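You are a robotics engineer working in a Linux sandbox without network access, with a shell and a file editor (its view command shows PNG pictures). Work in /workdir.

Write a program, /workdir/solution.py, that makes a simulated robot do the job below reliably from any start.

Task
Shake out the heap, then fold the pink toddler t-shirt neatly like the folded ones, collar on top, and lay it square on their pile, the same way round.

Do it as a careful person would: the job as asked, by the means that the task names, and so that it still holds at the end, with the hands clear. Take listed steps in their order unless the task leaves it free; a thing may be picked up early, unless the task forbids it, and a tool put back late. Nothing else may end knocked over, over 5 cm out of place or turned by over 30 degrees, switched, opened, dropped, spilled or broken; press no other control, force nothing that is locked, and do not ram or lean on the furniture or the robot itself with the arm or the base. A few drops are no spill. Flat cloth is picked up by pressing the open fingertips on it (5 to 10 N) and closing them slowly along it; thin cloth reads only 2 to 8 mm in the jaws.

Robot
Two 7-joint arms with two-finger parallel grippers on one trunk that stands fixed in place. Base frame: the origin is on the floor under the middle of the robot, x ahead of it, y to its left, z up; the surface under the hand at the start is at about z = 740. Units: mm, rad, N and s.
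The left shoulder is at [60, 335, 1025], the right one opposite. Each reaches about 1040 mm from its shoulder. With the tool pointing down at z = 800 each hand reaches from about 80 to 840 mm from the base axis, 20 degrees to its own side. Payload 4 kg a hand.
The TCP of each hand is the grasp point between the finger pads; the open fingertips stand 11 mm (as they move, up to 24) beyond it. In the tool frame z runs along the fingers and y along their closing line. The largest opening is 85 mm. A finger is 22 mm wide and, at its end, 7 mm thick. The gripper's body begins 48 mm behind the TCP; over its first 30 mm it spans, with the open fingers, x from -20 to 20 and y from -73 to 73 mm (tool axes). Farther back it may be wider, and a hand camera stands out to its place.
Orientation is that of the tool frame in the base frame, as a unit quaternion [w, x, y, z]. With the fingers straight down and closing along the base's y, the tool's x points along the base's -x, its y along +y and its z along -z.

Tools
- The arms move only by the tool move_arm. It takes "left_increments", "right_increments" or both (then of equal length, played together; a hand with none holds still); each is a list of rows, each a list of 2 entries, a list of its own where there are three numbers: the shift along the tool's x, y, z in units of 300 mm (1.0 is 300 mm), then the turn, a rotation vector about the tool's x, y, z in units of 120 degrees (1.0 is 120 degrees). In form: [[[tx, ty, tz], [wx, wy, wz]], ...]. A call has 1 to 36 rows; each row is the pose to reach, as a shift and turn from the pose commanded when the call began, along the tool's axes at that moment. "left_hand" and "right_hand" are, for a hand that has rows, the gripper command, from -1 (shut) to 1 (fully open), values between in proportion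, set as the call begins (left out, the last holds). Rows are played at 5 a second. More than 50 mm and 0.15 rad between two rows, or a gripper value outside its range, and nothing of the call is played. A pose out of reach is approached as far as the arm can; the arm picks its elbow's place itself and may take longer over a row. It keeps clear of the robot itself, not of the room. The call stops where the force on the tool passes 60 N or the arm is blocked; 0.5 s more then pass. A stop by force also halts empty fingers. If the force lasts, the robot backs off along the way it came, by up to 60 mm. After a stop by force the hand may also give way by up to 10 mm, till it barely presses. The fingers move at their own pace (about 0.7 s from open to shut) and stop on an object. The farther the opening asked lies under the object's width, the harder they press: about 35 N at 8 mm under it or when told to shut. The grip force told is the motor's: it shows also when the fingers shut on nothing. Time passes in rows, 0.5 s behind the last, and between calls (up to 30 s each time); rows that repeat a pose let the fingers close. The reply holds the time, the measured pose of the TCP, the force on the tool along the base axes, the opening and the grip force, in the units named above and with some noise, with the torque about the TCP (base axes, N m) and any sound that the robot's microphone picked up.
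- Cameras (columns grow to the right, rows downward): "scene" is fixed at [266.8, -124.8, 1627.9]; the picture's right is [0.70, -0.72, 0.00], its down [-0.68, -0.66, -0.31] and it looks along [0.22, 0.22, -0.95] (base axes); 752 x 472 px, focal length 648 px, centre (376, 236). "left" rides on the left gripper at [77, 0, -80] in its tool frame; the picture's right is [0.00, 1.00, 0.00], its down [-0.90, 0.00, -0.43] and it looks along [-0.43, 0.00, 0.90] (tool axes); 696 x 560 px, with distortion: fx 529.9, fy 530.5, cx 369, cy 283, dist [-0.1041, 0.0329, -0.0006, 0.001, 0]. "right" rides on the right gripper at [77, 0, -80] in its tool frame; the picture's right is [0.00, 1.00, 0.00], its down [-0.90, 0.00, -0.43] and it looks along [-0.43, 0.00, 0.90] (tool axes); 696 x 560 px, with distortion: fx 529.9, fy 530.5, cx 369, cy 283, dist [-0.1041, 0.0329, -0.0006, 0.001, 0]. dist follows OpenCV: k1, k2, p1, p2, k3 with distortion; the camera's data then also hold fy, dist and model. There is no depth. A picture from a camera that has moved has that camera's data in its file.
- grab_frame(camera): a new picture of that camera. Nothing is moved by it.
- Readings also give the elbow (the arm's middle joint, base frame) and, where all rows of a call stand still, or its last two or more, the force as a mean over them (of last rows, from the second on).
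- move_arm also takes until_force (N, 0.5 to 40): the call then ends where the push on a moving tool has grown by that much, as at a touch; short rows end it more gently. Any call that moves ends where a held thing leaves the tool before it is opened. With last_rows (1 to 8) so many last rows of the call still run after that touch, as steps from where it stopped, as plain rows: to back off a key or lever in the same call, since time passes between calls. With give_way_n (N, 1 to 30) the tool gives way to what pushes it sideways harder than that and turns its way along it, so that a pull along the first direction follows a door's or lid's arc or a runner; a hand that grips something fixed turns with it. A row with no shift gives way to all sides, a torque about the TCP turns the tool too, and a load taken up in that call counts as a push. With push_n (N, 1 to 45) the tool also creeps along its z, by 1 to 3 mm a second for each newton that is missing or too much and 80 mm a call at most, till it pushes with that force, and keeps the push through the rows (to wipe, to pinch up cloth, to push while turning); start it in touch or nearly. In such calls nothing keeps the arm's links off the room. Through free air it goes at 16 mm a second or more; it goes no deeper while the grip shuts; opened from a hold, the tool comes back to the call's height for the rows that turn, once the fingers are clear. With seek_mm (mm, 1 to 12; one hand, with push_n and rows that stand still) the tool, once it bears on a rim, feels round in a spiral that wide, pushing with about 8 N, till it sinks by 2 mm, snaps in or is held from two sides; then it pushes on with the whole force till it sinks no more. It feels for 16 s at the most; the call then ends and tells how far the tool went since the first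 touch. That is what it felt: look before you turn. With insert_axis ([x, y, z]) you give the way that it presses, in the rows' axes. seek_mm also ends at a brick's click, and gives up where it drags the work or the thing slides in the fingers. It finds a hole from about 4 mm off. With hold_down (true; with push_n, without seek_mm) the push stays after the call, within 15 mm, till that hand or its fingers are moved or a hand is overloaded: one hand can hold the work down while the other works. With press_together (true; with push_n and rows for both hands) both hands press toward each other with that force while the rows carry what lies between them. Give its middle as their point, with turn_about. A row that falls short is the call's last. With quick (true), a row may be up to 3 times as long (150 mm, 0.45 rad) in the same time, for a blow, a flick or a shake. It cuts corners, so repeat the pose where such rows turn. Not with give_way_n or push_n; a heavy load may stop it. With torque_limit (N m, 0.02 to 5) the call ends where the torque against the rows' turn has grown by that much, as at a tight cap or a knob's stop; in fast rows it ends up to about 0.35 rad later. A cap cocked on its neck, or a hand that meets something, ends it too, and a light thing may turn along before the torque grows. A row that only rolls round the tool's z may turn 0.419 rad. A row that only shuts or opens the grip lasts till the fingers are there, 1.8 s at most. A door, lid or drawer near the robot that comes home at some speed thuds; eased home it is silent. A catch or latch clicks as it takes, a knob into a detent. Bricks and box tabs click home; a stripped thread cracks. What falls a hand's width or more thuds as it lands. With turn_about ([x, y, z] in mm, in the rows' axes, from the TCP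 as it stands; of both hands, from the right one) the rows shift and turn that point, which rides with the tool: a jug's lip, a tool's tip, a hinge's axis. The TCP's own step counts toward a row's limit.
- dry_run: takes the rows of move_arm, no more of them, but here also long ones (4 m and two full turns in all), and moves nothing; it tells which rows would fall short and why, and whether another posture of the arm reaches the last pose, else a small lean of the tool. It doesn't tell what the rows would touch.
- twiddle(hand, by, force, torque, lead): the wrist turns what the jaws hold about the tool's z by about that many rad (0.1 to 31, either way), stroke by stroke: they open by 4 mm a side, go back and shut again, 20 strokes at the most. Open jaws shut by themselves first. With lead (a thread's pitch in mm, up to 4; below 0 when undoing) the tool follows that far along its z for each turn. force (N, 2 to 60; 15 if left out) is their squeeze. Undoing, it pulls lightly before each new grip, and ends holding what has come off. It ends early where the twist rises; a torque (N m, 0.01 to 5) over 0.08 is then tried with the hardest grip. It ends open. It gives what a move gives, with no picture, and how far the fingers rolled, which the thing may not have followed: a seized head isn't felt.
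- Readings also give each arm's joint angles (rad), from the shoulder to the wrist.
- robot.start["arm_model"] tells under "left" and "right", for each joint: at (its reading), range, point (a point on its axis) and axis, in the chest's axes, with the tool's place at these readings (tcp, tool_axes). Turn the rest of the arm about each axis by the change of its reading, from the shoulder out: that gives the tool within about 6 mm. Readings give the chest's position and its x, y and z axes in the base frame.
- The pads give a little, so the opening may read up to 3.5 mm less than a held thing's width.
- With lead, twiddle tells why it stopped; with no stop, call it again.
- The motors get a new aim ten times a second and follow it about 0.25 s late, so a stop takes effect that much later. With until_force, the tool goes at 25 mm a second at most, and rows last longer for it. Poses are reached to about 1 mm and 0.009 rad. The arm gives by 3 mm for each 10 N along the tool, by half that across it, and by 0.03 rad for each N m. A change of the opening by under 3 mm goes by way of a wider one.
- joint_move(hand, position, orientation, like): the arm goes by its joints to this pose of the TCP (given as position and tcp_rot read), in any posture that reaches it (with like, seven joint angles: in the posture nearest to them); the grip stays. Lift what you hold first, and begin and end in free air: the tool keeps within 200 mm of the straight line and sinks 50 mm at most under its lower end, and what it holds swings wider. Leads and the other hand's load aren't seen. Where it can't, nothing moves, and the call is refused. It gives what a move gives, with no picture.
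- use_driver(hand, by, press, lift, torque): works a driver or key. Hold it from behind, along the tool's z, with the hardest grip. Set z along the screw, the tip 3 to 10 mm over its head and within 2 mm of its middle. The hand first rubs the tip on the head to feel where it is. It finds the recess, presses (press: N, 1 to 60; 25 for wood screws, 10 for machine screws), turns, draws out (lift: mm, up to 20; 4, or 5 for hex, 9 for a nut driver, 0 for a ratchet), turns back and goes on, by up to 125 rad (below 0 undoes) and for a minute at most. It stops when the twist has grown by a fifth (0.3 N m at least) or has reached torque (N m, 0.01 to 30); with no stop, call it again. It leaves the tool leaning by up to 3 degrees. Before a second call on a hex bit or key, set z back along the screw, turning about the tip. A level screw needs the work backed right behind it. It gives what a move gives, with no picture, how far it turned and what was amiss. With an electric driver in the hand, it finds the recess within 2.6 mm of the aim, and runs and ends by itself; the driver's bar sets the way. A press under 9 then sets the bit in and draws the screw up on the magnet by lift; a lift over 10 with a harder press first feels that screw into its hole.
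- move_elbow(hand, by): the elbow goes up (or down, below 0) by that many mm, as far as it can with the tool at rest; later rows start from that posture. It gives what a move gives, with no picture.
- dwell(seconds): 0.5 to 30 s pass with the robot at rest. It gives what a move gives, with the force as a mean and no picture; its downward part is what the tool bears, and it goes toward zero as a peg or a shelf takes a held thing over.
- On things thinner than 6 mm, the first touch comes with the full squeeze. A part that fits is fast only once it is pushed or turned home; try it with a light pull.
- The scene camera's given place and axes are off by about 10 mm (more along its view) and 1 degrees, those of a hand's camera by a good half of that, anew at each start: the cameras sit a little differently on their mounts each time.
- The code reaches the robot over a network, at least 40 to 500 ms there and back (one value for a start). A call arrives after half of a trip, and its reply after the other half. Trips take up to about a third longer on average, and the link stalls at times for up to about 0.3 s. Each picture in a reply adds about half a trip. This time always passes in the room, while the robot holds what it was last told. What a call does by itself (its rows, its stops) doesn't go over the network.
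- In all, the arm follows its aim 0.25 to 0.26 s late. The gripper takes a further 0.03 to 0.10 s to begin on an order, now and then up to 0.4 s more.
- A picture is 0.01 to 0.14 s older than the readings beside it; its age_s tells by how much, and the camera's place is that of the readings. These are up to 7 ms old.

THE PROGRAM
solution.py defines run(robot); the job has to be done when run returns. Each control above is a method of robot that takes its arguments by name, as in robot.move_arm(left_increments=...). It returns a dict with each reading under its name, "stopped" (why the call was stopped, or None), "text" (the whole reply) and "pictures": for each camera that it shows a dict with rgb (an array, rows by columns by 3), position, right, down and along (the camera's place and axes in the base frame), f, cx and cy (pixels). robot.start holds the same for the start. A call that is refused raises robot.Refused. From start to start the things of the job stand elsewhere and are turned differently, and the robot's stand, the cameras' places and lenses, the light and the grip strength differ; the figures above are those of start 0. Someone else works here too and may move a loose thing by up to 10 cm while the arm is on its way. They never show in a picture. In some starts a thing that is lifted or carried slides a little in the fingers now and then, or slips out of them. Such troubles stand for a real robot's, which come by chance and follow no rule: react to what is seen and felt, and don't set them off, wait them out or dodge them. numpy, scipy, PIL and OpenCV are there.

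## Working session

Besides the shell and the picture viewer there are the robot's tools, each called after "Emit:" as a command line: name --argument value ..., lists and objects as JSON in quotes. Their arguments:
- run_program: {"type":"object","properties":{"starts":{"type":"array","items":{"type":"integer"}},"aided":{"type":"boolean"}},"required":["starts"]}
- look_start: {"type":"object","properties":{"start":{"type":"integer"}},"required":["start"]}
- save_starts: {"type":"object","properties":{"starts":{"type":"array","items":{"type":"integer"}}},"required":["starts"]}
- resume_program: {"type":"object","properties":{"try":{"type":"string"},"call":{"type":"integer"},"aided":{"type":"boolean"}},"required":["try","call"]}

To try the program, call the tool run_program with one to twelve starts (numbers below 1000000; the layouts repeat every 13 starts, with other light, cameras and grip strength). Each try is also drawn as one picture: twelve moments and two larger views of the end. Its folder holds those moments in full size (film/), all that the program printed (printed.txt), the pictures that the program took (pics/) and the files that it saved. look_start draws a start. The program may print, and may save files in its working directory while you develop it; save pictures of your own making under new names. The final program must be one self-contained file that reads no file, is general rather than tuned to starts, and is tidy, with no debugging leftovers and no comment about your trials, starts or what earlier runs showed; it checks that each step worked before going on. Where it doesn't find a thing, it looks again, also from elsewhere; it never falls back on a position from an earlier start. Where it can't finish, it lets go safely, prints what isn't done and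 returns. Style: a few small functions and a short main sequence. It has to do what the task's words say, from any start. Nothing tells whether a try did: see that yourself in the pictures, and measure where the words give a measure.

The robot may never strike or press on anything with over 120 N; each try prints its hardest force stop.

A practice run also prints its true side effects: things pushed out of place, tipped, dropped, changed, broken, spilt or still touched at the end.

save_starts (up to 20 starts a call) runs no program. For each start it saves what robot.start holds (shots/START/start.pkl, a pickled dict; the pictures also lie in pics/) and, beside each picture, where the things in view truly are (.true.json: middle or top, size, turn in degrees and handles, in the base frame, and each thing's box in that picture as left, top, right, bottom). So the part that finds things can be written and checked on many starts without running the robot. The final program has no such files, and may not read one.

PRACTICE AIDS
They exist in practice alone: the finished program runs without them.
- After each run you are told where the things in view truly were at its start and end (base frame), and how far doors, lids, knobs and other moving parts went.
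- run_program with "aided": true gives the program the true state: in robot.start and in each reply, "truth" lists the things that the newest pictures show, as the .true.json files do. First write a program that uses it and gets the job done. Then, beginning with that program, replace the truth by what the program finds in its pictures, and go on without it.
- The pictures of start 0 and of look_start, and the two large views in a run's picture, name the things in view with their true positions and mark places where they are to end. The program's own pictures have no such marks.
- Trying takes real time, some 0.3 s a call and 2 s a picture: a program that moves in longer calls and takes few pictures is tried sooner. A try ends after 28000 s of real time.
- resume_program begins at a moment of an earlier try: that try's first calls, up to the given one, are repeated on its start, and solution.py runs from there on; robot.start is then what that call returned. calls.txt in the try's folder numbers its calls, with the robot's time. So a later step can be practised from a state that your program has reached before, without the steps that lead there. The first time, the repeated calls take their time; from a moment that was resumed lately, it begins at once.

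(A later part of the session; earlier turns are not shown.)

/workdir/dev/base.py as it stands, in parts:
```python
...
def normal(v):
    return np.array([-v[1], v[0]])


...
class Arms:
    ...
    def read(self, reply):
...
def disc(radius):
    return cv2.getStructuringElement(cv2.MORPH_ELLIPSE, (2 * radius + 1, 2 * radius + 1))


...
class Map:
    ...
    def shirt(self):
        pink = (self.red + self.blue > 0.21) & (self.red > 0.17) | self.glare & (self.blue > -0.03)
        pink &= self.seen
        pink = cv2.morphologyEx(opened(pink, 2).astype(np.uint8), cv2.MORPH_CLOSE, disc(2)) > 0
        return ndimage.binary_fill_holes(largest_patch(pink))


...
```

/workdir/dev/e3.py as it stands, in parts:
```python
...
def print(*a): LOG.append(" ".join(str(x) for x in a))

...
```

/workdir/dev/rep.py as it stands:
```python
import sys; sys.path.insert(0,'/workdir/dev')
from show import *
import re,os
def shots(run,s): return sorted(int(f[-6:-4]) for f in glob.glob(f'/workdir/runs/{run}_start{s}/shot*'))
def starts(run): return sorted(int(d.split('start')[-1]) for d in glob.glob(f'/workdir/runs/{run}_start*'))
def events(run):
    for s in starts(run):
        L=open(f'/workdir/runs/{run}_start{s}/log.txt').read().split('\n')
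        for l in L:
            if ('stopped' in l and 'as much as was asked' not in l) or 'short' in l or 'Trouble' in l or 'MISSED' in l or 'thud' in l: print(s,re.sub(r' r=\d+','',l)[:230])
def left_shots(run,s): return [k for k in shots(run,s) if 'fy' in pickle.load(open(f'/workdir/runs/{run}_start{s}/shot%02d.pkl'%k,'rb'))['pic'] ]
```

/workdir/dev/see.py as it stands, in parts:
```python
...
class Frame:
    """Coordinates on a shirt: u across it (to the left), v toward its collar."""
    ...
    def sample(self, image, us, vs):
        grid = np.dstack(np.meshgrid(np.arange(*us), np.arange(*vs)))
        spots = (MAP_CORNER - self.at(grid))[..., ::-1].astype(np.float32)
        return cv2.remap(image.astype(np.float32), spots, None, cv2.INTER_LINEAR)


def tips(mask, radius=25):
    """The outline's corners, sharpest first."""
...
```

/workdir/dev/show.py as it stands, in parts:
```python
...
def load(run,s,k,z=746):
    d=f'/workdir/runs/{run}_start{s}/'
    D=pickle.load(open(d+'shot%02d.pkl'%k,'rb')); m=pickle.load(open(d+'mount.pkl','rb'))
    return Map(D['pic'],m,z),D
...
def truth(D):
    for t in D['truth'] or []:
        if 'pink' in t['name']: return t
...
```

View /workdir/tmp/a.png

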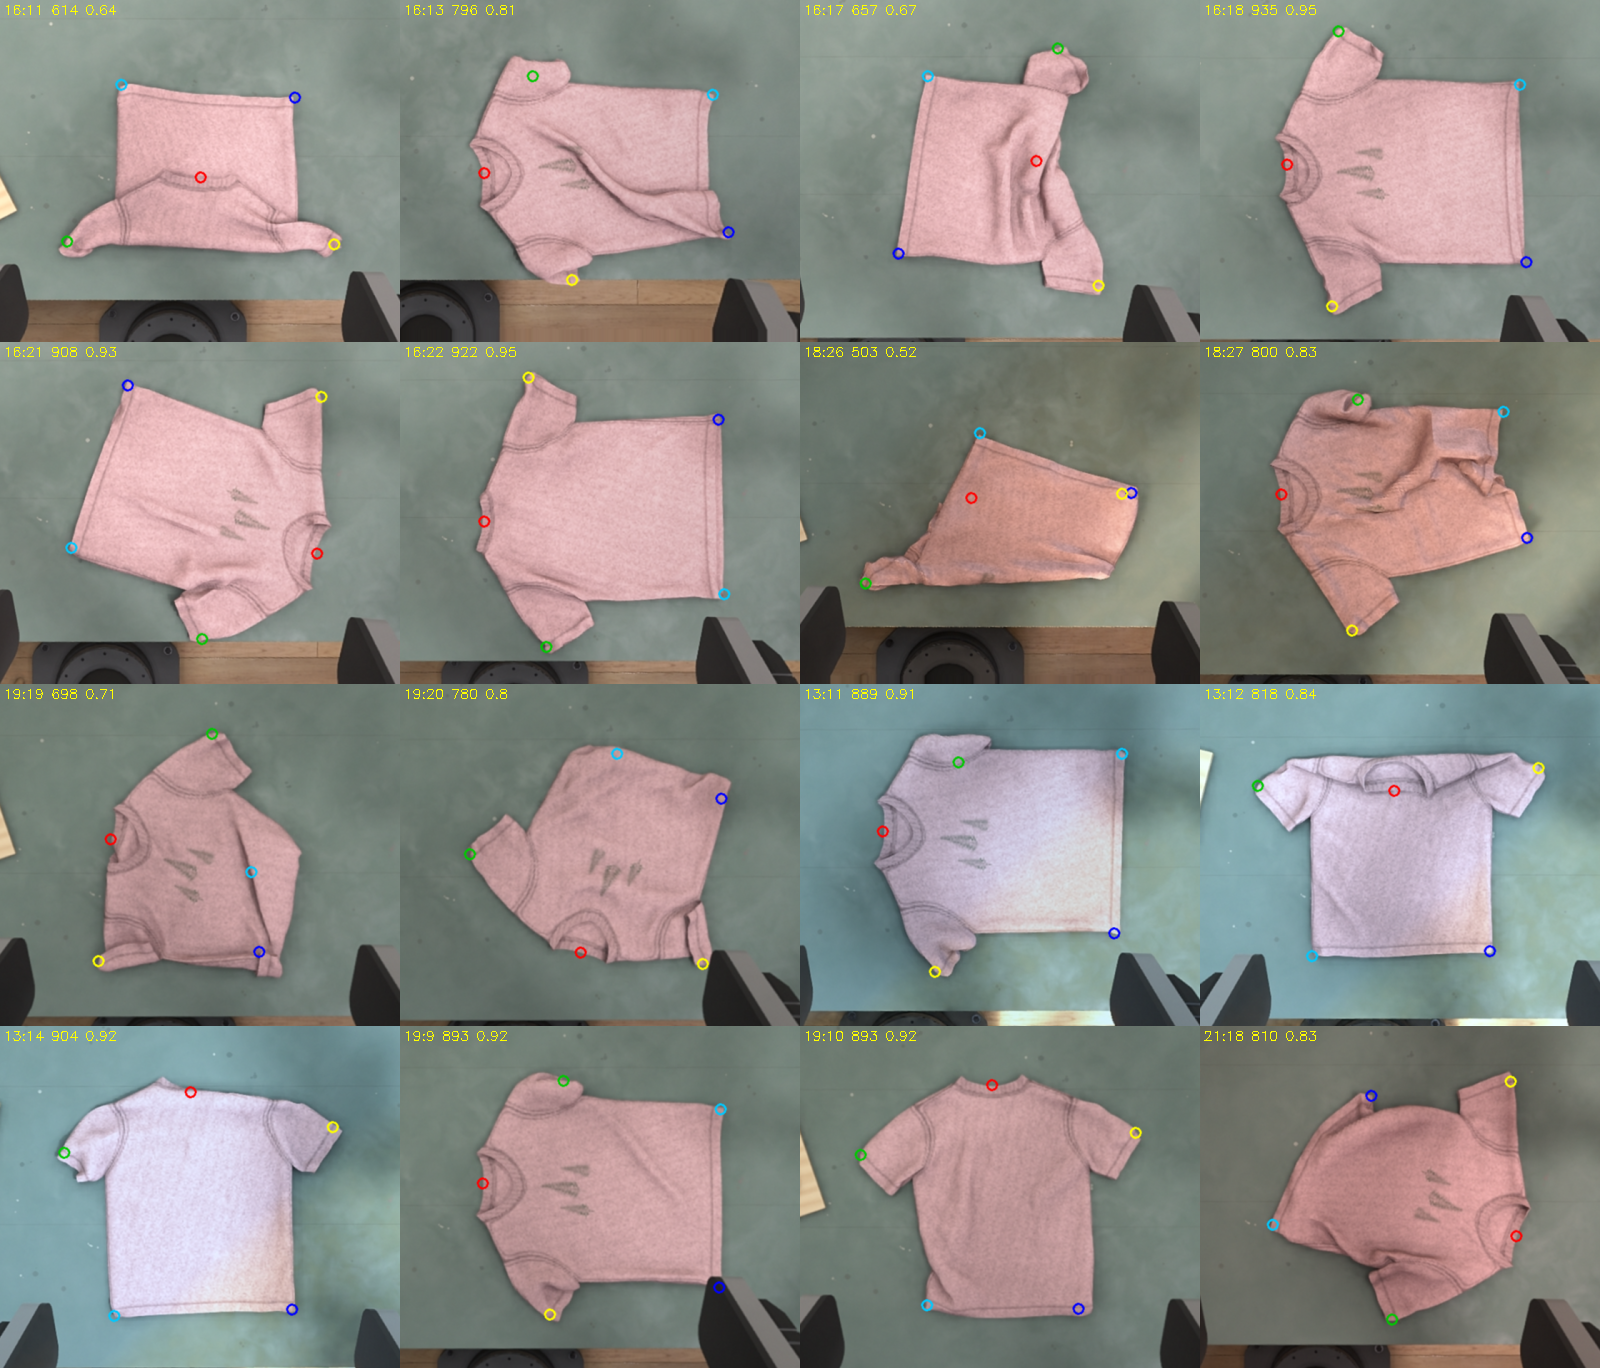

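```bash
cd /workdir && cat > tmp/s2.py <<'E'
import sys; sys.path.insert(0,'/workdir/dev')
from rep import *
def log(*a): pass
exec(open('/workdir/dev/see.py').read())
for s,k in [(16,18),(16,22),(16,29),(13,11),(19,9)]:
    M,D=load('010',s,k,745); mask=M.shirt(); t=truth(D)
    print(s,k,[np.round(p).tolist() for p in tips(mask)], t['own_corners'][:2], pickle.load(open(f'runs/010_start{s}/mount.pkl','rb')).round(4), M.seen[cv2.dilate(mask.astype(np.uint8), disc(4)) > 0].all())
    depth = cv2.distanceTransform(mask.astype(np.uint8), cv2.DIST_L2, 5)
    for left, right in permutations(tips(mask), 2):
        half = np.linalg.norm(left - right) / 2
        frame = Frame((left + right) / 2, normal(right - left))
        if not 100 < half < 150: continue
        crooked = 1 - frame.sample(mask, (35 - half, half - 35), (14, 34)).mean()
        crooked += frame.sample(mask, (-half, half), (-35, -18)).mean()
        if crooked<0.4: print('  ',left,right,round(half),round(crooked,2))
E
python3 tmp/s2.py; for s in 13 14 15 16 18 20; do grep -E " t=" runs/010_start$s/log.txt | tail -1 | cut -c1-80; done
```

```text
16 18 [[713.0, -303.0], [459.0, -311.0], [386.0, -46.0], [636.0, 37.0], [790.0, -58.0], [421.0, -112.0], [753.0, -114.0], [552.0, 31.0]] [[460.0, -314.0, 746.0], [709.0, -305.0, 746.0]] [ 6.7314e+00 -1.0544e+00  2.4546e+00  1.0000e-04  7.1000e-03  8.6000e-03
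 -9.0000e-04] True
   [ 459. -311.] [ 713. -303.] 127 0.0
   [636.  37.] [386. -46.] 132 0.0
   [790. -58.] [552.  31.] 127 0.28
   [ 421. -112.] [ 459. -311.] 101 0.26
16 22 [[697.0, -310.0], [440.0, -315.0], [756.0, -47.0], [362.0, -73.0], [403.0, -135.0], [723.0, -110.0], [507.0, 30.0], [582.0, 25.0]] [[690.0, -309.0, 750.0], [445.0, -317.0, 748.0]] [ 6.7314e+00 -1.0544e+00  2.4546e+00  1.0000e-04  7.1000e-03  8.6000e-03
 -9.0000e-04] True
   [ 697. -310.] [ 723. -110.] 101 0.29
   [ 440. -315.] [ 697. -310.] 129 0.0
   [756. -47.] [507.  30.] 130 0.0
   [582.  25.] [362. -73.] 120 0.22
16 29 [[442.0, -311.0], [696.0, -302.0], [404.0, -107.0], [730.0, -112.0], [623.0, 32.0], [387.0, -71.0], [743.0, -34.0], [532.0, 34.0], [415.0, -21.0]] [[700.0, -302.0, 742.0], [443.0, -311.0, 749.0]] [ 6.7314e+00 -1.0544e+00  2.4546e+00  1.0000e-04  7.1000e-03  8.6000e-03
 -9.0000e-04] True
   [ 442. -311.] [ 696. -302.] 127 0.0
   [ 696. -302.] [743. -34.] 136 0.14
   [ 404. -107.] [ 442. -311.] 104 0.3
   [623.  32.] [415. -21.] 107 0.02
   [743. -34.] [532.  34.] 111 0.03
   [415. -21.] [ 442. -311.] 146 0.11
13 11 [[466.0, -313.0], [400.0, -70.0], [714.0, -320.0], [648.0, 26.0], [558.0, 30.0], [738.0, -128.0], [441.0, -108.0], [734.0, -29.0]] [[461.0, -305.0, 742.0], [713.0, -316.0, 750.0]] [-9.4120e-01  1.4089e+00 -6.6074e+00 -7.2000e-03  2.0000e-04 -6.5000e-03
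 -3.3000e-03] True
   [ 466. -313.] [ 714. -320.] 124 0.0
   [ 714. -320.] [734. -29.] 146 0.0
   [648.  26.] [400. -70.] 133 0.37
   [ 441. -108.] [ 466. -313.] 103 0.01
19 9 [[689.0, -326.0], [390.0, -93.0], [452.0, -322.0], [628.0, 20.0], [537.0, 20.0], [727.0, -122.0]] [[438.0, -319.0, 751.0], [688.0, -321.0, 750.0]] [ 4.2063e+00  7.4744e+00  1.7230e+00 -9.0000e-04  7.0000e-04  2.0000e-04
  1.0000e-03] True
   [ 689. -326.] [ 727. -122.] 104 0.02
   [ 452. -322.] [ 689. -326.] 119 0.0
#203 check_on_pile<fold_and_stack t=399.2 r=2065 | l [598, 322, 1152] F[-0.3, 0.
#251 let_go<set_down t=531.8 r=2632 | l [570, 50, 969] F[0.3, 1.2, 0.5] w32.1 e2
#157 check_on_pile<fold_and_stack t=339.1 r=1636 | l [594, 367, 1151] F[-0.7, 0.
#320 let_go<set_down t=606.2 r=2786 | l [503, 379, 1195] F[-0.2, -1.0, 0.2] w32.
#268 let_go<set_down t=538.9 r=2579 | l [439, 251, 972] F[-0.4, -0.3, 0.1] w32.4
#146 check_on_pile<fold_and_stack t=332.8 r=1607 | l [564, 456, 1151] F[-1.1, 0.
```

```bash
cd /workdir && grep -n -A22 "hem \[529" runs/010_start14/log.txt | sed -E 's/ r=[0-9]+//' | cut -c1-330; echo; grep -n -A26 "hem \[662" runs/010_start21/log.txt | sed -E 's/ r=[0-9]+//' | cut -c1-300
```

```text
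70:area 579.58 hem [529.0, -200.0] share 0.46 front False ['one', 'tips', 'tips']
71-pinch {'left': [614.0, -179.0, 763.0, 191.0, 18.0, 4.0], 'right': [429.0, -224.0, 763.0, -169.0, 18.0, 4.0]} 34
72-#61 pinch<hang_by_two t=131.6 | l [611, -179, 846] F[0.3, 0.0, -0.4] w28.0 e-17 | r [430, -224, 846] F[-0.2, 0.5, -0.2] w27.3 e-286 
73-#62 pinch<hang_by_two t=135.5 | l [614, -177, 772] F[0.3, 0.0, 0.0] w28.0 e-30 | r [428, -224, 774] F[-0.1, 0.5, -0.6] w27.3 e-257 
74-#63 press_and_close<pinch t=136.9 | l [618, -177, 768] F[-1.1, -0.4, 4.5] w28.0 e-33 | r [430, -224, 768] F[-0.5, 0.5, 1.3] w27.7 e-256 
75-#64 press_and_close<pinch t=138.5 | l [618, -178, 768] F[-1.8, 0.0, 5.6] w28.5 e-30 | r [430, -224, 768] F[-0.1, -0.9, 4.7] w27.7 e-252 
76-#65 press_and_close<pinch t=139.9 | l [619, -176, 768] F[-0.2, 0.9, 6.8] w1.6 e-31 | r [430, -223, 768] F[-0.1, 0.0, 6.5] w1.6 e-251 
77-#66 hang_by_two<hang_by_hem t=141.6 | l [618, -174, 829] F[-0.1, 0.8, -0.7] w1.6 e34 | r [439, -228, 817] F[8.2, -0.7, -36.6] w1.2 e-378 
78-#67 hang_by_two<hang_by_hem t=142.9 | l [619, -164, 845] F[-2.0, 1.2, -4.8] w1.6 e37 | r [439, -222, 838] F[0.1, 1.3, 2.2] w0.0 e-373 stopped in row 2 (right hand): the force on the tool passed its limit at 84 N (the readings are from after the stop); the commanded pose is now the measured one
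79-PRINT While spreading: stopped in row 2 (right hand): the force on the tool passed its limit at 84 N (the readings are from after the stop); the commanded pose is now the measured one
80-#68 let_go<set_down t=144.4 | r [438, -223, 835] F[-0.5, 0.4, 0.0] w32.1 e-371 
81-#69 let_go<set_down t=146.1 | r [437, -283, 923] F[-0.5, 0.3, 0.3] w32.1 e-390 
82-#70 set_down<spread t=148.7 | r [500, -478, 1001] F[-0.4, 0.2, -0.1] w32.1 e-416 
83-#71 set_down<spread t=150.8 | l [563, -76, 968] F[-5.5, -7.0, -10.3] w1.6 e53 
84-#72 set_down<spread t=153.5 | l [577, -64, 820] F[0.4, 0.2, -0.5] w1.6 e24 
85-#73 let_go<set_down t=155.7 | l [578, -64, 819] F[-0.2, 0.2, -0.1] w31.8 e24 | r [500, -479, 1001] F[-0.3, -0.1, 0.2] w32.1 e-416 
86-#74 let_go<set_down t=157.4 | l [577, -4, 924] F[0.1, 0.0, -0.4] w31.8 e62 | r [501, -480, 1046] F[-0.6, 0.1, 0.3] w32.1 e-412 
87-#75 shirt<spread t=159.3 | l [517, -47, 1242] F[-0.1, -0.3, 0.6] w85.3 e117 | r [500, -480, 1000] F[-0.8, 0.2, -1.0] w85.4 e-420 
88-#76 shirt<spread t=160.9 
89-#77 shirt<spread<fold_and_stack shot11 (0.38, [[443.0, -220.0, 743.0], [542.0, -75.0, 775.0], [655.0, 6.0, 742.0], [619.0, -67.0, 749.0]], [458.0, 11.0, 742.0], 801.0)
90-area 358.92 hem None share 0 front False ['one', 'tips', 'tips', 'hem']
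91-pinch {'left': [653.0, -7.0, 764.0, 102.0, 0.0, 0.0], 'right': [455.0, -218.0, 764.0, -230.0, 0.0, 0.0]} 165
92-#78 pinch<hang_by_two t=164.9 | l [658, -9, 844] F[0.6, 0.6, 0.4] w36.5 e179 | r [452, -219, 846] F[0.3, -0.4, -0.6] w35.9 e-296 

58:area 859.46 hem [662.0, -95.0] share 0.77 front True ['one', 'tips']
59-pinch {'left': [667.0, 13.0, 764.0, 265.0, 0.0, 0.0], 'right': [651.0, -203.0, 764.0, -95.0, 0.0, 0.0]} 70
60-#52 pinch<hang_by_two t=103.9 | l [668, 13, 839] F[0.9, 0.0, 0.6] w28.7 e109 | r [647, -209, 846] F[0.6, 0.8, 0.2] w28.0 e-324 
61-#53 pinch<hang_by_two t=105.4 
62-#54 pinch<hang_by_two t=109.4 | l [671, 14, 774] F[0.0, 0.8, -0.6] w28.7 e100 | r [654, -197, 767] F[-0.7, -0.2, 1.0] w28.0 e-311 
63-#55 press_and_close<pinch t=110.8 | l [671, 14, 766] F[-0.2, -0.3, 1.4] w28.7 e98 | r [654, -196, 766] F[-0.5, -0.4, 5.4] w28.0 e-310 
64-#56 press_and_close<pinch t=112.2 | l [672, 14, 766] F[0.1, 0.9, 5.9] w28.7 e96 | r [654, -196, 766] F[-0.4, -0.2, 5.6] w28.0 e-310 
65-#57 press_and_close<pinch t=113.6 | l [672, 14, 766] F[-2.0, -0.5, 5.5] w1.5 e98 | r [653, -196, 766] F[-0.8, 0.6, 6.9] w2.1 e-310 
66-#58 hang_by_two<hang_by_hem t=114.9 | l [666, 12, 830] F[0.0, -0.8, -0.9] w1.5 e104 | r [648, -204, 828] F[0.0, 0.9, -1.0] w1.6 e-317 
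67-#59 hang_by_two<hang_by_hem t=118.7 | l [665, -57, 1146] F[-0.5, -1.6, -1.5] w1.5 e190 | r [466, -75, 1150] F[0.8, -0.9, -0.8] w1.6 e-297 
68-#60 hang_by_two<hang_by_hem t=120.9 | l [687, -59, 1146] F[-2.5, 1.0, -0.1] w1.5 e188 | r [445, -74, 1150] F[2.5, -0.3, -0.2] w1.6 e-302 stopped in row 7 (right hand): the force on the tool changed by as much as was asked; the commanded pose now lies on the row's line, as far along as the tool go
69-span 240.5747906360454
70-#61 hang_by_two<hang_by_hem t=121.9 | l [684, -59, 1146] F[-1.4, 0.2, -0.1] w1.5 e183 | r [449, -77, 1148] F[2.0, -0.2, -0.3] w1.6 e-302 
71-#62 shake<hang_by_two t=124.2 | l [683, -57, 1148] F[-2.0, 0.4, 0.4] w1.5 e194 | r [448, -79, 1145] F[2.4, -0.5, 0.1] w1.6 e-283 
72-#63 shake<hang_by_two t=125.7 
73-#64 hang_by_two<hang_by_hem t=127.7 | l [684, 89, 1114] F[-1.4, -0.1, -0.3] w1.5 e252 | r [450, 78, 1121] F[2.3, -0.1, -0.7] w1.6 e-204 
74-#65 hang_by_two<hang_by_hem t=130.9 | l [687, -281, 770] F[-1.3, -0.2, -0.9] w1.5 e55 | r [450, -297, 770] F[1.2, 0.5, -0.4] w1.6 e-384 
75-#66 let_go<hang_by_two t=132.7 | l [687, -281, 771] F[-0.7, 0.5, 0.5] w35.2 e59 | r [450, -297, 770] F[1.0, 0.1, 1.1] w34.9 e-382 
76-#67 let_go<hang_by_two t=134.6 | l [686, -220, 913] F[-2.6, -2.0, -0.2] w35.2 e109 | r [454, -358, 926] F[2.8, 1.8, -0.9] w34.4 e-369 
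77-#68 shirt<spread t=137.1 | l [499, -118, 1157] F[0.3, -18.5, -10.2] w85.1 e108 | r [502, -451, 1013] F[-0.4, 16.7, 5.6] w79.0 e-362 stopped in row 6 (left hand): the arm was blocked; the commanded pose is now the measured one
78-#69 shirt<spread t=138.6 
79-PRINT Trouble: stopped in row 6 (left hand): the arm was blocked; the commanded pose is now the measured one
80-#70 let_go<set_down t=144.4 | l [497, -121, 1160] F[0.5, -20.2, -7.4] w36.2 e112 | r [502, -450, 1013] F[0.4, 20.4, 7.4] w62.3 e-362 
81-#71 let_go<set_down t=147.2 | l [484, -83, 1201] F[-0.6, 0.8, 1.5] w32.0 e155 | r [512, -442, 1061] F[-0.3, 2.7, -0.9] w59.4 e-367 stopped in row 4 (left hand): the arm was blocked; the commanded pose is now the measured one
82-#72 shirt<spread t=148.5 | l [517, -52, 1235] F[0.0, -0.4, -0.3] w85.3 e158 | r [502, -479, 1000] F[0.1, -0.7, 0.8] w85.3 e-375 
83-#73 shirt<spread t=150.0 
84-#74 shirt<spread<fold_and_stack shot09 (0.33, [[546.0, -617.0, 750.0], [520.0, -573.0, 749.0], [557.0, -476.0, 781.0], [519.0, -428.0, 741.0]], [471.0, -342.0, 742.0], 793.0)
```

```bash
cd /workdir && sed -E 's/ r=[0-9]+//' runs/010_start20/log.txt | cut -c1-190 | sed -n 1,185p
```

```text
variant {'way': 'flip'}
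#1 __init__<run t=3.4 | l [580, 289, 1079] F[-0.1, -0.3, 0.2] w85.3 e384 | r [500, -481, 1000] F[0.5, 0.7, 0.1] w85.4 e-397 
#2 __init__<run<run shot01 (0.24, [[507.0, -96.0, 743.0], [584.0, -92.0, 743.0], [614.0, -22.0, 741.0], [453.0, -6.0, 741.0]], [579.0, 9.0, 741.0], 799.0)
#3 __init__<run t=6.6 | l [539, 331, 1151] F[-0.8, 0.5, -0.4] w85.3 e327 | r [500, -479, 1000] F[-0.1, -0.4, -0.8] w85.4 e-395 
#4 __init__<run<run shot02 (0.24, [[507.0, -96.0, 743.0], [584.0, -92.0, 743.0], [614.0, -22.0, 741.0], [453.0, -6.0, 741.0]], [579.0, 9.0, 741.0], 799.0)
#5 __init__<run t=9.9 | l [540, 180, 1100] F[-0.1, -1.0, -0.9] w85.3 e139 | r [500, -480, 1000] F[-0.9, 0.4, -0.3] w85.4 e-398 
#6 __init__<run<run shot03 (0.24, [[507.0, -96.0, 743.0], [584.0, -92.0, 743.0], [614.0, -22.0, 741.0], [453.0, -6.0, 741.0]], [579.0, 9.0, 741.0], 799.0)
#7 __init__<run t=12.9 | l [520, -52, 1239] F[-0.3, -0.8, -0.3] w85.3 e143 | r [500, -480, 1000] F[0.4, 0.7, -0.2] w85.4 e-398 
#8 __init__<run<run shot04 (0.24, [[507.0, -96.0, 743.0], [584.0, -92.0, 743.0], [614.0, -22.0, 741.0], [453.0, -6.0, 741.0]], [579.0, 9.0, 741.0], 799.0)
#9 shirt<spread t=18.7 | l [520, -49, 1241] F[0.4, 0.5, -0.2] w85.3 e148 | r [500, -480, 1000] F[0.3, 0.7, 0.2] w85.4 e-398 
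#10 shirt<spread<fold_and_stack shot05 (0.24, [[507.0, -96.0, 743.0], [584.0, -92.0, 743.0], [614.0, -22.0, 741.0], [453.0, -6.0, 741.0]], [579.0, 9.0, 741.0], 799.0)
area 232.68 hem None share 0 front False []
pinch {'right': [582.0, -85.0, 764.0, -171.0, 0.0, 0.0]} 
#11 pinch<hang_by_one t=22.5 | l [520, 329, 1052] F[0.0, -0.2, 0.4] w85.3 e262 
#12 pinch<hang_by_one t=25.0 | r [582, -86, 846] F[-0.3, -0.5, -0.5] w37.0 e-228 
#13 pinch<hang_by_one t=29.0 | r [582, -84, 770] F[-0.1, 0.4, 0.5] w37.0 e-216 
#14 press_and_close<pinch t=30.5 | r [582, -84, 765] F[-0.8, -1.4, 5.2] w37.0 e-214 
#15 press_and_close<pinch t=32.0 | r [582, -82, 766] F[-1.1, 2.1, 6.4] w2.3 e-215 
#16 hang_by_one<open_further t=35.1 | r [555, 54, 1184] F[1.0, 0.4, -1.5] w2.3 e-201 
#17 shake<hang_by_one t=37.5 | r [553, 52, 1184] F[-0.1, -0.2, -1.0] w2.3 e-201 
#18 hang_by_one<open_further t=41.4 | r [562, -289, 775] F[0.0, 1.2, -0.9] w2.3 e-333 
#19 let_go<hang_by_one t=42.9 | r [561, -289, 775] F[0.8, -0.9, 0.8] w35.2 e-333 
#20 let_go<hang_by_one t=44.8 | r [562, -350, 925] F[0.4, -0.8, -0.3] w35.2 e-365 
#21 shirt<spread t=47.1 | l [518, -50, 1241] F[-0.3, -0.3, 0.3] w85.3 e146 | r [500, -478, 1000] F[-0.2, 0.1, 0.5] w85.1 e-399 
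#22 shirt<spread<fold_and_stack shot06 (0.61, [[563.0, -163.0, 742.0], [565.0, -299.0, 742.0], [592.0, -32.0, 764.0], [416.0, 62.0, 751.0]], [626.0, 46.0, 742.0], 774.0)
area 593.35 hem None share 0 front True ['one']
pinch {'left': [413.0, 52.0, 764.0, 232.0, 0.0, 0.0], 'right': [562.0, -290.0, 764.0, -163.0, 0.0, 0.0]} 248
#23 pinch<hang_by_two t=51.0 | l [413, 54, 843] F[-0.1, -0.2, 0.8] w36.6 e104 | r [564, -291, 843] F[0.4, -0.3, 0.2] w36.3 e-342 
#24 pinch<hang_by_two t=55.7 | l [413, 52, 769] F[0.7, 0.1, 0.5] w36.6 e79 | r [559, -289, 772] F[0.1, -0.2, 1.2] w36.3 e-337 
#25 press_and_close<pinch t=57.2 | l [414, 52, 765] F[-1.1, 0.7, 5.4] w36.6 e75 | r [559, -289, 765] F[-0.2, 0.2, 0.7] w36.3 e-335 
#26 press_and_close<pinch t=58.7 | l [414, 52, 765] F[-0.5, 0.7, 6.6] w36.6 e78 | r [560, -289, 765] F[-1.4, 0.3, 6.0] w36.3 e-337 
#27 press_and_close<pinch t=60.4 | l [415, 51, 766] F[1.0, -1.9, 5.4] w2.3 e78 | r [560, -287, 766] F[-1.0, 2.7, 5.7] w3.6 e-337 
#28 hang_by_two<hang_by_tips t=61.6 | l [411, 52, 830] F[0.5, -0.7, -0.8] w2.3 e99 | r [560, -290, 831] F[-1.1, 0.7, -0.2] w3.6 e-339 
#29 hang_by_two<hang_by_tips t=64.5 | l [570, 114, 1149] F[0.4, -0.2, -0.6] w2.3 e186 | r [570, -255, 1150] F[0.2, -0.4, -0.5] w3.6 e-313 
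#30 hang_by_two<hang_by_tips t=67.0 | l [570, 138, 1149] F[0.0, -2.3, -0.2] w2.3 e199 | r [570, -279, 1149] F[0.1, 2.8, -0.3] w3.6 e-323 stopped in row 8 (left hand): the force on the tool c
span 407.7000119703135
#31 hang_by_two<hang_by_tips t=68.0 | l [570, 134, 1150] F[-1.1, -2.1, -1.1] w2.3 e195 | r [570, -274, 1149] F[0.4, 1.9, -0.3] w3.6 e-320 
#32 shake<hang_by_two t=70.5 | l [572, 136, 1149] F[0.4, -1.8, -0.1] w2.3 e200 | r [571, -275, 1149] F[0.1, 2.6, -0.6] w3.6 e-321 
#33 hang_by_two<hang_by_tips t=73.0 | l [817, 136, 1106] F[-0.1, -1.5, -0.6] w2.3 e212 | r [817, -274, 1106] F[0.0, 1.7, -0.1] w3.6 e-317 
#34 hang_by_two<hang_by_tips t=76.3 | l [440, 133, 770] F[-0.7, -1.6, 1.1] w2.3 e130 | r [440, -273, 772] F[-0.2, 1.5, -0.1] w3.6 e-304 
#35 let_go<hang_by_two t=77.8 | l [441, 134, 770] F[0.1, 0.5, 0.6] w35.4 e132 | r [440, -273, 772] F[0.2, -0.1, -0.2] w34.5 e-306 
#36 let_go<hang_by_two t=79.8 | l [440, 194, 925] F[0.1, 0.3, -1.0] w35.4 e208 | r [441, -334, 924] F[0.1, -1.1, 0.5] w34.8 e-344 
#37 shirt<spread t=82.2 | l [520, -50, 1239] F[-0.5, -0.4, -0.4] w85.0 e153 | r [498, -480, 999] F[-0.3, -0.3, -0.7] w85.5 e-391 
#38 shirt<spread<fold_and_stack shot07 (0.7, [[537.0, -111.0, 741.0], [434.0, -278.0, 742.0], [662.0, -186.0, 750.0], [433.0, 127.0, 744.0]], [609.0, 15.0, 742.0], 760.0)
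#39 shirt<spread t=84.3 | l [484, -50, 1241] F[-0.4, -0.6, -0.1] w85.0 e164 | r [501, -480, 1000] F[0.4, -0.1, -0.5] w85.5 e-391 
#40 shirt<spread<fold_and_stack shot08 (0.7, [[537.0, -111.0, 741.0], [434.0, -278.0, 742.0], [662.0, -186.0, 750.0], [433.0, 127.0, 744.0]], [609.0, 15.0, 742.0], 760.0)
area 684.51 hem None share 0 front True ['one', 'tips']
pinch {'left': [428.0, 114.0, 764.0, 206.0, 0.0, 0.0], 'right': [649.0, -148.0, 764.0, -85.0, 0.0, 0.0]} 197
#41 pinch<hang_by_two t=88.2 | l [427, 114, 844] F[-0.5, -0.5, 0.3] w36.4 e143 | r [650, -148, 847] F[0.8, -0.3, -0.1] w35.8 e-297 
#42 pinch<hang_by_two t=92.3 | l [430, 114, 770] F[-0.1, -0.5, 0.2] w36.4 e119 | r [648, -148, 768] F[-0.2, 0.3, -0.5] w35.8 e-292 
#43 press_and_close<pinch t=93.8 | l [430, 113, 764] F[-1.2, 0.2, 5.2] w36.4 e120 | r [649, -148, 765] F[-1.7, -0.3, 5.0] w36.4 e-291 
#44 press_and_close<pinch t=95.3 | l [431, 112, 766] F[0.9, -2.6, 6.0] w2.4 e119 | r [650, -147, 766] F[-0.4, 0.3, 4.9] w2.6 e-292 
#45 hang_by_two<hang_by_tips t=96.6 | l [428, 115, 830] F[0.2, -0.6, -0.7] w2.4 e138 | r [646, -148, 830] F[-0.3, -0.6, -0.4] w2.6 e-297 
#46 hang_by_two<hang_by_tips t=99.5 | l [569, 100, 1150] F[0.7, -0.3, 0.5] w2.4 e193 | r [570, -240, 1149] F[-0.1, -0.2, -0.6] w2.6 e-327 
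#47 hang_by_two<hang_by_tips t=101.6 | l [569, 117, 1149] F[0.2, -3.4, 0.1] w2.4 e202 | r [570, -256, 1150] F[-0.4, 3.1, -1.1] w2.6 e-334 stopped in row 6 (left hand): the force on the tool 
span 363.10344410096246
#48 hang_by_two<hang_by_tips t=102.7 | l [570, 113, 1149] F[-0.6, -1.9, 0.3] w2.4 e199 | r [570, -252, 1149] F[0.6, 1.8, -0.4] w2.6 e-334 
#49 shake<hang_by_two t=105.0 | l [570, 112, 1149] F[0.4, -2.3, 0.2] w2.4 e197 | r [571, -252, 1149] F[-0.4, 2.7, 0.2] w2.6 e-328 
#50 hang_by_two<hang_by_tips t=107.7 | l [818, 114, 1108] F[1.2, -1.2, -0.3] w2.4 e214 | r [816, -254, 1106] F[-0.7, 1.8, -0.3] w2.6 e-330 
#51 hang_by_two<hang_by_tips t=111.0 | l [447, 111, 768] F[1.2, -1.7, 3.5] w2.4 e142 | r [441, -251, 773] F[1.0, 1.0, 0.4] w2.6 e-323 
#52 let_go<hang_by_two t=113.3 | l [446, 111, 769] F[-0.3, -0.4, 0.4] w35.5 e145 | r [441, -251, 773] F[-1.0, 0.3, -0.2] w34.8 e-323 
#53 let_go<hang_by_two t=115.3 | l [444, 172, 922] F[0.1, 0.1, 0.2] w35.5 e225 | r [440, -312, 922] F[0.0, 0.2, 0.2] w34.8 e-363 
#54 shirt<spread t=117.8 | l [516, -44, 1241] F[0.5, -0.1, 0.0] w84.7 e166 | r [500, -480, 1001] F[-0.2, 0.3, -0.1] w85.3 e-392 
#55 shirt<spread t=119.3 
#56 shirt<spread<fold_and_stack shot09 (0.7, [[665.0, 27.0, 742.0], [670.0, -210.0, 747.0], [432.0, -285.0, 755.0], [447.0, 111.0, 749.0]], [513.0, -90.0, 746.0], 763.0)
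#57 shirt<spread t=121.4 | l [499, -50, 1240] F[0.4, 0.3, 0.8] w84.7 e164 | r [500, -480, 1000] F[-0.3, -0.4, 0.0] w84.6 e-395 
#58 shirt<spread<fold_and_stack shot10 (0.7, [[665.0, 27.0, 742.0], [670.0, -210.0, 747.0], [432.0, -285.0, 755.0], [447.0, 111.0, 749.0]], [513.0, -90.0, 746.0], 763.0)
#59 shirt<spread t=123.5 | l [500, -51, 1240] F[-0.6, -0.4, 0.5] w84.7 e162 | r [500, -479, 1000] F[-0.9, 0.0, 0.4] w85.1 e-391 
#60 shirt<spread<fold_and_stack shot11 (0.7, [[665.0, 27.0, 742.0], [670.0, -210.0, 747.0], [432.0, -285.0, 755.0], [447.0, 111.0, 749.0]], [513.0, -90.0, 746.0], 763.0)
area 676.23 hem [667.0, -92.0] share 0.69 front False ['one', 'tips', 'tips']
pinch {'left': [659.0, 10.0, 764.0, 271.0, 0.0, 0.0], 'right': [666.0, -194.0, 764.0, -89.0, 0.0, 0.0]} 58
#61 pinch<hang_by_two t=127.3 | l [663, 5, 848] F[-0.5, 0.6, -0.4] w27.7 e91 | r [666, -196, 846] F[0.2, -0.2, -0.1] w28.6 e-321 
#62 pinch<hang_by_two t=128.9 
#63 pinch<hang_by_two t=133.0 | l [663, 10, 770] F[-0.2, -0.2, 0.0] w27.7 e82 | r [666, -193, 769] F[0.0, -0.9, 0.6] w28.6 e-316 
#64 press_and_close<pinch t=134.5 | l [664, 10, 766] F[-0.6, -0.7, 5.3] w28.3 e79 | r [667, -193, 766] F[-1.4, 0.0, 5.1] w28.8 e-315 
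#65 press_and_close<pinch t=136.0 | l [663, 9, 766] F[-1.5, -0.9, 6.4] w1.3 e79 | r [667, -192, 766] F[-1.6, -0.1, 5.2] w3.0 e-313 
#66 hang_by_two<hang_by_hem t=137.2 | l [658, 10, 829] F[0.1, 0.0, -0.9] w1.3 e88 | r [666, -193, 830] F[0.9, 0.5, 0.2] w2.9 e-318 
#67 hang_by_two<hang_by_hem t=141.1 | l [657, -57, 1146] F[0.3, -1.4, 0.2] w1.3 e186 | r [470, -76, 1149] F[-0.5, -0.7, -0.9] w2.9 e-298 
#68 hang_by_two<hang_by_hem t=143.2 | l [677, -58, 1146] F[-2.3, -0.3, -0.3] w1.3 e186 | r [450, -76, 1148] F[1.8, 0.0, -0.6] w2.9 e-304 stopped in row 6 (left hand): the force on the tool c
span 224.96668745765433
#69 hang_by_two<hang_by_hem t=144.3 | l [677, -58, 1146] F[-1.2, 0.9, 0.6] w1.3 e183 | r [456, -77, 1149] F[1.5, -0.4, -0.1] w2.9 e-301 
#70 shake<hang_by_two t=147.3 | l [676, -58, 1143] F[-0.8, -0.6, 0.0] w1.3 e181 | r [456, -78, 1148] F[1.5, 0.1, -0.5] w2.9 e-297 
#71 shake<hang_by_two t=148.9 
#72 hang_by_two<hang_by_hem t=151.0 | l [679, 92, 1118] F[-0.5, 0.5, 0.3] w1.3 e236 | r [458, 80, 1120] F[1.3, 1.3, 0.0] w2.9 e-217 
#73 hang_by_two<hang_by_hem t=154.4 | l [677, -285, 771] F[-1.6, 0.6, 0.2] w1.3 e43 | r [457, -303, 770] F[1.3, 0.4, 0.4] w2.9 e-407 
#74 let_go<hang_by_two t=156.1 | l [678, -284, 773] F[0.1, -1.0, 2.6] w34.9 e43 | r [458, -302, 770] F[-0.3, 0.2, 0.1] w34.8 e-408 
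#75 let_go<hang_by_two t=158.7 | l [677, -224, 918] F[0.8, -0.1, 0.2] w34.9 e92 | r [457, -363, 922] F[-0.4, 0.2, 0.3] w34.8 e-398 
#76 shirt<spread t=160.9 | l [516, -50, 1239] F[-0.6, 0.7, 0.1] w84.9 e155 | r [500, -480, 1000] F[0.3, -0.4, -0.4] w85.2 e-392 
#77 shirt<spread t=162.4 
#78 shirt<spread<fold_and_stack shot12 (0.89, [[697.0, -310.0, 743.0], [453.0, -312.0, 755.0], [454.0, -76.0, 741.0], [714.0, -85.0, 741.0]], [572.0, 18.0, 742.0], 777.0)
area 875.1 hem [574.0, -313.0] share 1.0 front False ['one', 'tips', 'tips', 'hem']
pinch {'left': [440.0, -20.0, 762.0, 180.0, 22.0, 0.0], 'right': [689.0, -20.0, 764.0, -180.0, 0.0, 0.0]} 138
#79 pinch<hang_by_two t=167.1 | l [444, -21, 847] F[0.8, 0.6, -0.8] w28.0 e89 | r [690, -18, 847] F[0.1, 0.6, 0.3] w28.1 e-165 
#80 pinch<hang_by_two t=168.7 
#81 pinch<hang_by_two t=172.8 | l [440, -19, 774] F[-0.7, 0.4, -0.1] w28.0 e46 | r [688, -22, 770] F[-0.2, -0.8, -0.6] w28.1 e-165 
#82 press_and_close<pinch t=174.2 | l [443, -20, 768] F[-0.9, -1.3, 1.1] w28.0 e43 | r [689, -22, 766] F[-1.0, -0.2, 5.3] w28.1 e-164 
#83 press_and_close<pinch t=175.7 | l [443, -20, 768] F[-1.2, -0.1, 7.3] w28.0 e45 | r [689, -22, 766] F[-1.2, -0.5, 5.9] w28.1 e-167 
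#84 press_and_close<pinch t=177.6 | l [444, -22, 768] F[-1.2, -1.4, 6.4] w1.6 e45 | r [690, -22, 766] F[-0.2, -0.6, 5.5] w2.6 e-166 
#85 hang_by_two<hang_by_shoulders t=180.0 | l [450, -13, 830] F[0.7, -0.8, -0.6] w1.6 e205 | r [685, -24, 827] F[-0.8, -0.2, -0.2] w2.6 e-236 
#86 hang_by_two<hang_by_shoulders t=184.1 | l [565, 53, 1148] F[0.1, 0.3, 0.3] w1.6 e235 | r [570, -190, 1148] F[0.2, 0.3, 0.0] w2.6 e-256 
#87 hang_by_two<hang_by_shoulders t=185.9 | l [566, 64, 1149] F[0.7, -3.9, 0.0] w1.6 e246 | r [570, -202, 1148] F[-0.2, 3.4, 0.4] w2.6 e-261 stopped in row 5 (right hand): the force on the t
span 254.7647264491294
#88 hang_by_two<hang_by_shoulders t=187.0 | l [568, 60, 1149] F[0.4, -0.6, 0.6] w1.6 e232 | r [570, -198, 1149] F[-0.3, 1.5, 0.5] w2.6 e-261 
#89 shake<hang_by_two t=189.5 | l [568, 60, 1150] F[-0.4, -2.1, -0.3] w1.6 e234 | r [569, -200, 1149] F[0.3, 1.5, -0.3] w2.6 e-262 
#90 hang_by_two<hang_by_shoulders t=191.8 | l [364, 58, 1099] F[0.3, -0.9, 0.1] w1.6 e288 | r [365, -196, 1098] F[-0.5, 1.5, -0.4] w2.6 e-324 
#91 hang_by_two<hang_by_shoulders t=195.7 | l [710, 60, 771] F[0.0, -0.7, 1.6] w1.6 e203 | r [713, -196, 773] F[-0.1, 1.2, -0.6] w2.6 e-236 
#92 let_go<hang_by_two t=197.2 | l [710, 60, 771] F[0.3, 0.4, 0.3] w34.8 e203 | r [712, -196, 773] F[-0.4, -0.6, 0.9] w35.6 e-237 
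#93 let_go<hang_by_two t=199.8 | l [710, 118, 923] F[0.4, 0.6, 0.0] w34.8 e245 | r [713, -256, 922] F[-0.5, 0.7, 0.9] w35.6 e-274 
#94 shirt<spread t=203.5 | l [522, -50, 1240] F[0.4, 0.8, 0.5] w84.8 e133 | r [500, -482, 998] F[1.1, -0.9, -0.3] w85.0 e-587 
#95 shirt<spread<fold_and_stack shot13 (0.97, [[423.0, -193.0, 743.0], [426.0, 55.0, 753.0], [680.0, 124.0, 742.0], [674.0, -271.0, 744.0]], [752.0, -80.0, 742.0], 759.0)
area 944.61 hem [422.0, -67.0] share 1.0 front False ['one', 'tips', 'tips', 'hem', 'shoulders']
pinch {'left': [673.0, 120.0, 764.0, 180.0, 0.0, -0.0], 'right': [432.0, 55.0, 763.0, -180.0, 14.0, -0.0]} 126
#96 pinch<fold t=207.9 | l [672, 122, 846] F[-0.3, -0.4, 0.2] w24.5 e145 | r [434, 55, 852] F[0.3, -0.2, 0.0] w23.5 e-219 
#97 pinch<fold t=209.5 
#98 pinch<fold t=213.6 | l [671, 119, 771] F[-0.2, -0.1, 0.0] w24.5 e137 | r [430, 56, 772] F[0.2, -0.4, 0.4] w23.5 e-193 
#99 press_and_close<pinch t=215.0 | l [671, 119, 766] F[-0.1, 1.5, 6.2] w24.5 e133 | r [432, 56, 767] F[-0.1, -0.4, 6.0] w24.4 e-190 
#100 press_and_close<pinch t=216.9 | l [671, 117, 766] F[-0.2, 0.0, 5.6] w1.9 e135 | r [433, 56, 768] F[0.7, -1.2, 5.7] w2.3 e-191 
#101 fold<fold_side t=222.2 | l [671, -76, 772] F[-0.4, 0.1, 1.0] w1.9 e122 | r [436, -28, 773] F[0.0, 0.2, 0.2] w2.3 e-394 
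#102 let_go<fold t=223.9 | l [671, -77, 773] F[-0.3, 0.6, 3.1] w30.5 e122 | r [436, -28, 773] F[-0.4, 0.4, -0.4] w30.0 e-394 
#103 let_go<fold t=225.9 | l [671, -17, 922] F[0.4, 0.0, 0.3] w29.9 e165 | r [436, -89, 921] F[0.5, -0.1, 0.5] w30.0 e-484 
#104 shirt<fold_sides t=228.0 | l [522, -53, 1240] F[-0.2, 0.2, 0.9] w85.2 e141 | r [500, -480, 1000] F[-0.3, 0.1, -0.4] w85.3 e-611 
#105 shirt<fold_sides t=229.6 
#106 shirt<fold_sides<fold_and_stack shot14 (0.75, [[426.0, -189.0, 743.0], [424.0, -27.0, 756.0], [674.0, -88.0, 751.0], [686.0, -258.0, 745.0]], [753.0, -63.0, 742.0], 767.0)
first side [82. 78. 79. 77. 80.] 1.0
pinch {'left': [433.0, -181.0, 763.0, 180.0, 13.0, -0.0], 'right': [676.0, -251.0, 764.0, -180.0, -0.0, 0.0]} 129
#107 pinch<fold t=233.0 | l [432, -179, 846] F[0.4, -0.6, 0.3] w23.7 e8 | r [674, -251, 843] F[-1.2, 0.3, 0.8] w23.9 e-450 
#108 pinch<fold t=236.9 | l [432, -180, 770] F[-0.6, 0.3, -0.2] w23.7 e-14 | r [679, -250, 773] F[-1.3, 0.2, 0.4] w23.9 e-450 
#109 press_and_close<pinch t=238.4 | l [433, -181, 768] F[0.2, 1.1, 5.4] w24.6 e-12 | r [679, -250, 766] F[-1.3, 0.4, 2.2] w23.9 e-452 
#110 press_and_close<pinch t=239.9 | l [434, -181, 768] F[-0.9, 0.2, 6.0] w24.6 e-12 | r [679, -250, 766] F[-0.4, 0.5, 5.3] w23.9 e-453 
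#111 press_and_close<pinch t=241.7 | l [435, -179, 768] F[-1.2, 1.3, 5.1] w2.1 e-12 | r [679, -249, 766] F[-0.1, 1.1, 5.8] w2.1 e-452 
#112 fold<fold_side t=247.0 | l [437, -106, 773] F[0.3, -0.5, 0.0] w2.1 e125 | r [676, -54, 774] F[-0.4, -0.5, 2.0] w2.1 e-395 
#113 let_go<fold t=248.3 | l [437, -106, 773] F[0.6, -0.1, 0.1] w30.0 e125 | r [676, -54, 775] F[0.6, 1.3, 2.0] w29.9 e-396 
#114 let_go<fold t=250.9 | l [438, -47, 923] F[0.1, 0.1, 0.5] w30.0 e197 | r [674, -114, 921] F[0.1, 0.2, -0.6] w29.9 e-430 
#115 shirt<look_at_strip t=253.9 | l [520, -53, 1239] F[-0.6, -0.3, 0.3] w84.6 e157 | r [500, -481, 998] F[0.9, -0.5, -0.1] w85.0 e-617 
#116 shirt<look_at_strip t=255.5 
#117 shirt<look_at_strip<fold_sides shot15 (0.54, [[424.0, -111.0, 752.0], [424.0, -31.0, 756.0], [669.0, -103.0, 748.0], [674.0, -61.0, 762.0]], [752.0, -80.0, 742.0], 776.0)
strip [169. 343.] [166. 165. 162. 158. 159.] [ 1. -2. -1. -3. -5.]
pinch {'left': [427.0, -1.0, 764.0, 268.0, -0.0, -4.0], 'right': [427.0, -132.0, 764.0, -272.0, 0.0, 4.0]} 57
#118 pinch<fold t=260.2 | l [424, 4, 846] F[0.7, 0.0, 0.8] w29.7 e97 | r [425, -134, 847] F[0.5, 0.7, -0.3] w29.7 e-300 
#119 pinch<fold t=261.7 
#120 pinch<fold t=265.8 | l [429, 0, 771] F[-0.5, -0.5, -0.4] w29.7 e72 | r [429, -132, 771] F[0.5, -0.2, 0.6] w29.7 e-272 
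#121 press_and_close<pinch t=267.3 | l [429, -1, 767] F[-0.7, 1.4, 5.4] w29.9 e70 | r [430, -132, 767] F[-0.4, -1.2, 5.7] w29.7 e-272 
#122 press_and_close<pinch t=269.0 | l [431, -1, 768] F[1.6, -0.2, 6.7] w3.2 e70 | r [432, -131, 768] F[0.8, 0.2, 6.3] w3.1 e-272 
#123 fold<fold_in_half t=275.2 | l [720, -10, 784] F[-0.2, -0.7, -0.1] w3.2 e115 | r [714, -144, 785] F[0.8, 0.1, 0.7] w3.1 e-284 
#124 let_go<fold t=276.5 | l [720, -10, 783] F[-0.1, -0.4, 0.1] w30.4 e115 | r [714, -144, 785] F[0.0, 0.4, 0.1] w30.1 e-284 
#125 let_go<fold t=278.5 | l [721, 50, 924] F[1.0, 0.6, 0.2] w30.4 e155 | r [713, -204, 923] F[-0.3, 0.3, 0.5] w30.1 e-316 
#126 pile<fold_and_stack t=281.6 | l [538, 367, 1241] F[0.0, 1.5, -0.2] w85.2 e352 | r [500, -479, 998] F[0.1, 0.6, 0.0] w84.9 e-612 
#127 pile<fold_and_stack t=283.2 
#128 pile<fold_and_stack<run shot16 (0.29, [[746.0, -144.0, 742.0], [760.0, -39.0, 748.0], [657.0, -103.0, 747.0], [662.0, -59.0, 762.0]], [741.0, -81.0, 742.0], 775.0)
#129 pile<fold_and_stack t=285.4 | l [560, 458, 1150] F[-0.1, -0.1, -0.3] w85.2 e372 | r [500, -481, 1000] F[-0.1, -0.2, -0.1] w84.9 e-611 
#130 pile<fold_and_stack<run shot17 (0.29, [[746.0, -144.0, 742.0], [760.0, -39.0, 748.0], [657.0, -103.0, 747.0], [662.0, -59.0, 762.0]], [741.0, -81.0, 742.0], 775.0)
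pile [155. 165.] 15
#131 shirt<fold_and_stack t=289.3 | l [519, -52, 1238] F[0.0, 0.7, 0.0] w85.2 e197 | r [500, -480, 1001] F[0.0, -0.2, -1.2] w84.9 e-610 
#132 shirt<fold_and_stack t=290.9 
#133 shirt<fold_and_stack<run shot18 (0.29, [[746.0, -144.0, 742.0], [760.0, -39.0, 748.0], [657.0, -103.0, 747.0], [662.0, -59.0, 762.0]], [741.0, -81.0, 742.0], 775.0)
packet [666. -78.] -6 [168. 175.] 0.93
pinch {'left': [588.0, -72.0, 764.0, 84.0, 0.0, 0.0]} 
#134 pinch<turn_over t=295.1 | l [586, -68, 844] F[0.5, 0.0, -0.1] w29.3 e191 | r [500, -480, 1000] F[0.1, 0.6, 0.3] w29.7 e-611 
#135 pinch<turn_over t=296.7 
#136 pinch<turn_over t=300.7 | l [589, -72, 771] F[-0.9, 0.4, 2.8] w29.3 e180 
#137 press_and_close<pinch t=302.2 | l [589, -72, 770] F[-0.3, 0.1, 5.0] w29.3 e184 
#138 press_and_close<pinch t=303.9 | l [589, -72, 769] F[-0.5, -0.1, 4.5] w3.0 e180 
#139 turn_over<fold_and_stack t=311.0 | l [741, -84, 819] F[0.8, -0.2, -0.1] w3.0 e188 
#140 tow_onto<fold_and_stack t=314.0 | l [781, 84, 824] F[0.3, 0.4, 0.6] w3.0 e263 
#141 tow_onto<fold_and_stack t=318.3 | l [868, 479, 826] F[0.3, 0.3, -0.2] w3.0 e465 
#142 tow_onto<fold_and_stack t=323.2 | l [625, 465, 883] F[0.5, 0.5, -0.5] w2.9 e454 
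#143 tow_onto<fold_and_stack t=325.8 | l [536, 419, 824] F[0.3, -0.1, 0.6] w2.9 e440 
#144 let_go<tow_onto t=327.3 | l [536, 419, 823] F[0.3, -0.2, 0.1] w29.8 e440 
#145 let_go<tow_onto t=329.7 | l [500, 380, 923] F[0.5, -0.1, -0.5] w29.8 e412 
#146 check_on_pile<fold_and_stack t=332.8 | l [564, 456, 1151] F[-1.1, 0.6, 0.9] w84.8 e572 | r [500, -480, 1000] F[1.0, -0.7, 0.0] w85.1 e-611 
#147 check_on_pile<fold_and_stack<run shot19 (0.3, [[625.0, 566.0, 782.0], [698.0, 455.0, 796.0], [589.0, 483.0, 807.0], [607.0, 445.0, 791.0]], [671.0, 490.0, 791.0], 823.0)
packet [595. 460.] 29 [180. 176.] 0.88
final [9. 6.] 1 1070
PRINT The shirt lies folded on the pile.
```

```bash
cd /workdir && cat > tmp/s3.py <<'E'
import sys; sys.path.insert(0,'/workdir/dev')
from rep import *
for run in ('009','010'):
  for s in starts(run):
    B=[];G=[]
    for k in shots(run,s):
        D=pickle.load(open(f'/workdir/runs/{run}_start{s}/shot%02d.pkl'%k,'rb'))
        for t in D['truth'] or []:
            p=t.get('middle') or t.get('top') or t.get('position')
            if 'board' in t['name']: B.append(p)
            elif 'folded' in t['name'] and p[2]>768: G.append(p)
    print(run,s,len(B),np.ptp(B,axis=0) if B else None,np.ptp(G,axis=0) if G else None)
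print(D['truth'])
D=pickle.load(open(f'/workdir/runs/010_start20/shot11.pkl','rb'))
im=D['pic']['rgb'][:,:,::-1].copy(); p=D['pic']; print({k:v for k,v in p.items() if k!='rgb'})
D2=pickle.load(open(f'/workdir/runs/010_start19/shot09.pkl','rb')); im2=D2['pic']['rgb'][:,:,::-1].copy(); print(D2['pic']['cx'],D2['pic']['cy'])
for i,p in ((im,p),(im2,D2['pic'])):
  for sg in (1,-1):
    cv2.polylines(i,[np.int32([[p['cx']+sg*400,p['cy']+100],[p['cx']+sg*150,p['cy']+100],[p['cx']+sg*150,600]])],False,(0,255,255),1)
cv2.imwrite('tmp/a.png',np.hstack([im,im2]))
E
python3 tmp/s3.py
```

```text
Traceback (most recent call last):
  File "/workdir/tmp/s3.py", line 11, in <module>
    elif 'folded' in t['name'] and p[2]>768: G.append(p)
                                   ~^^^
TypeError: 'NoneType' object is not subscriptable
```

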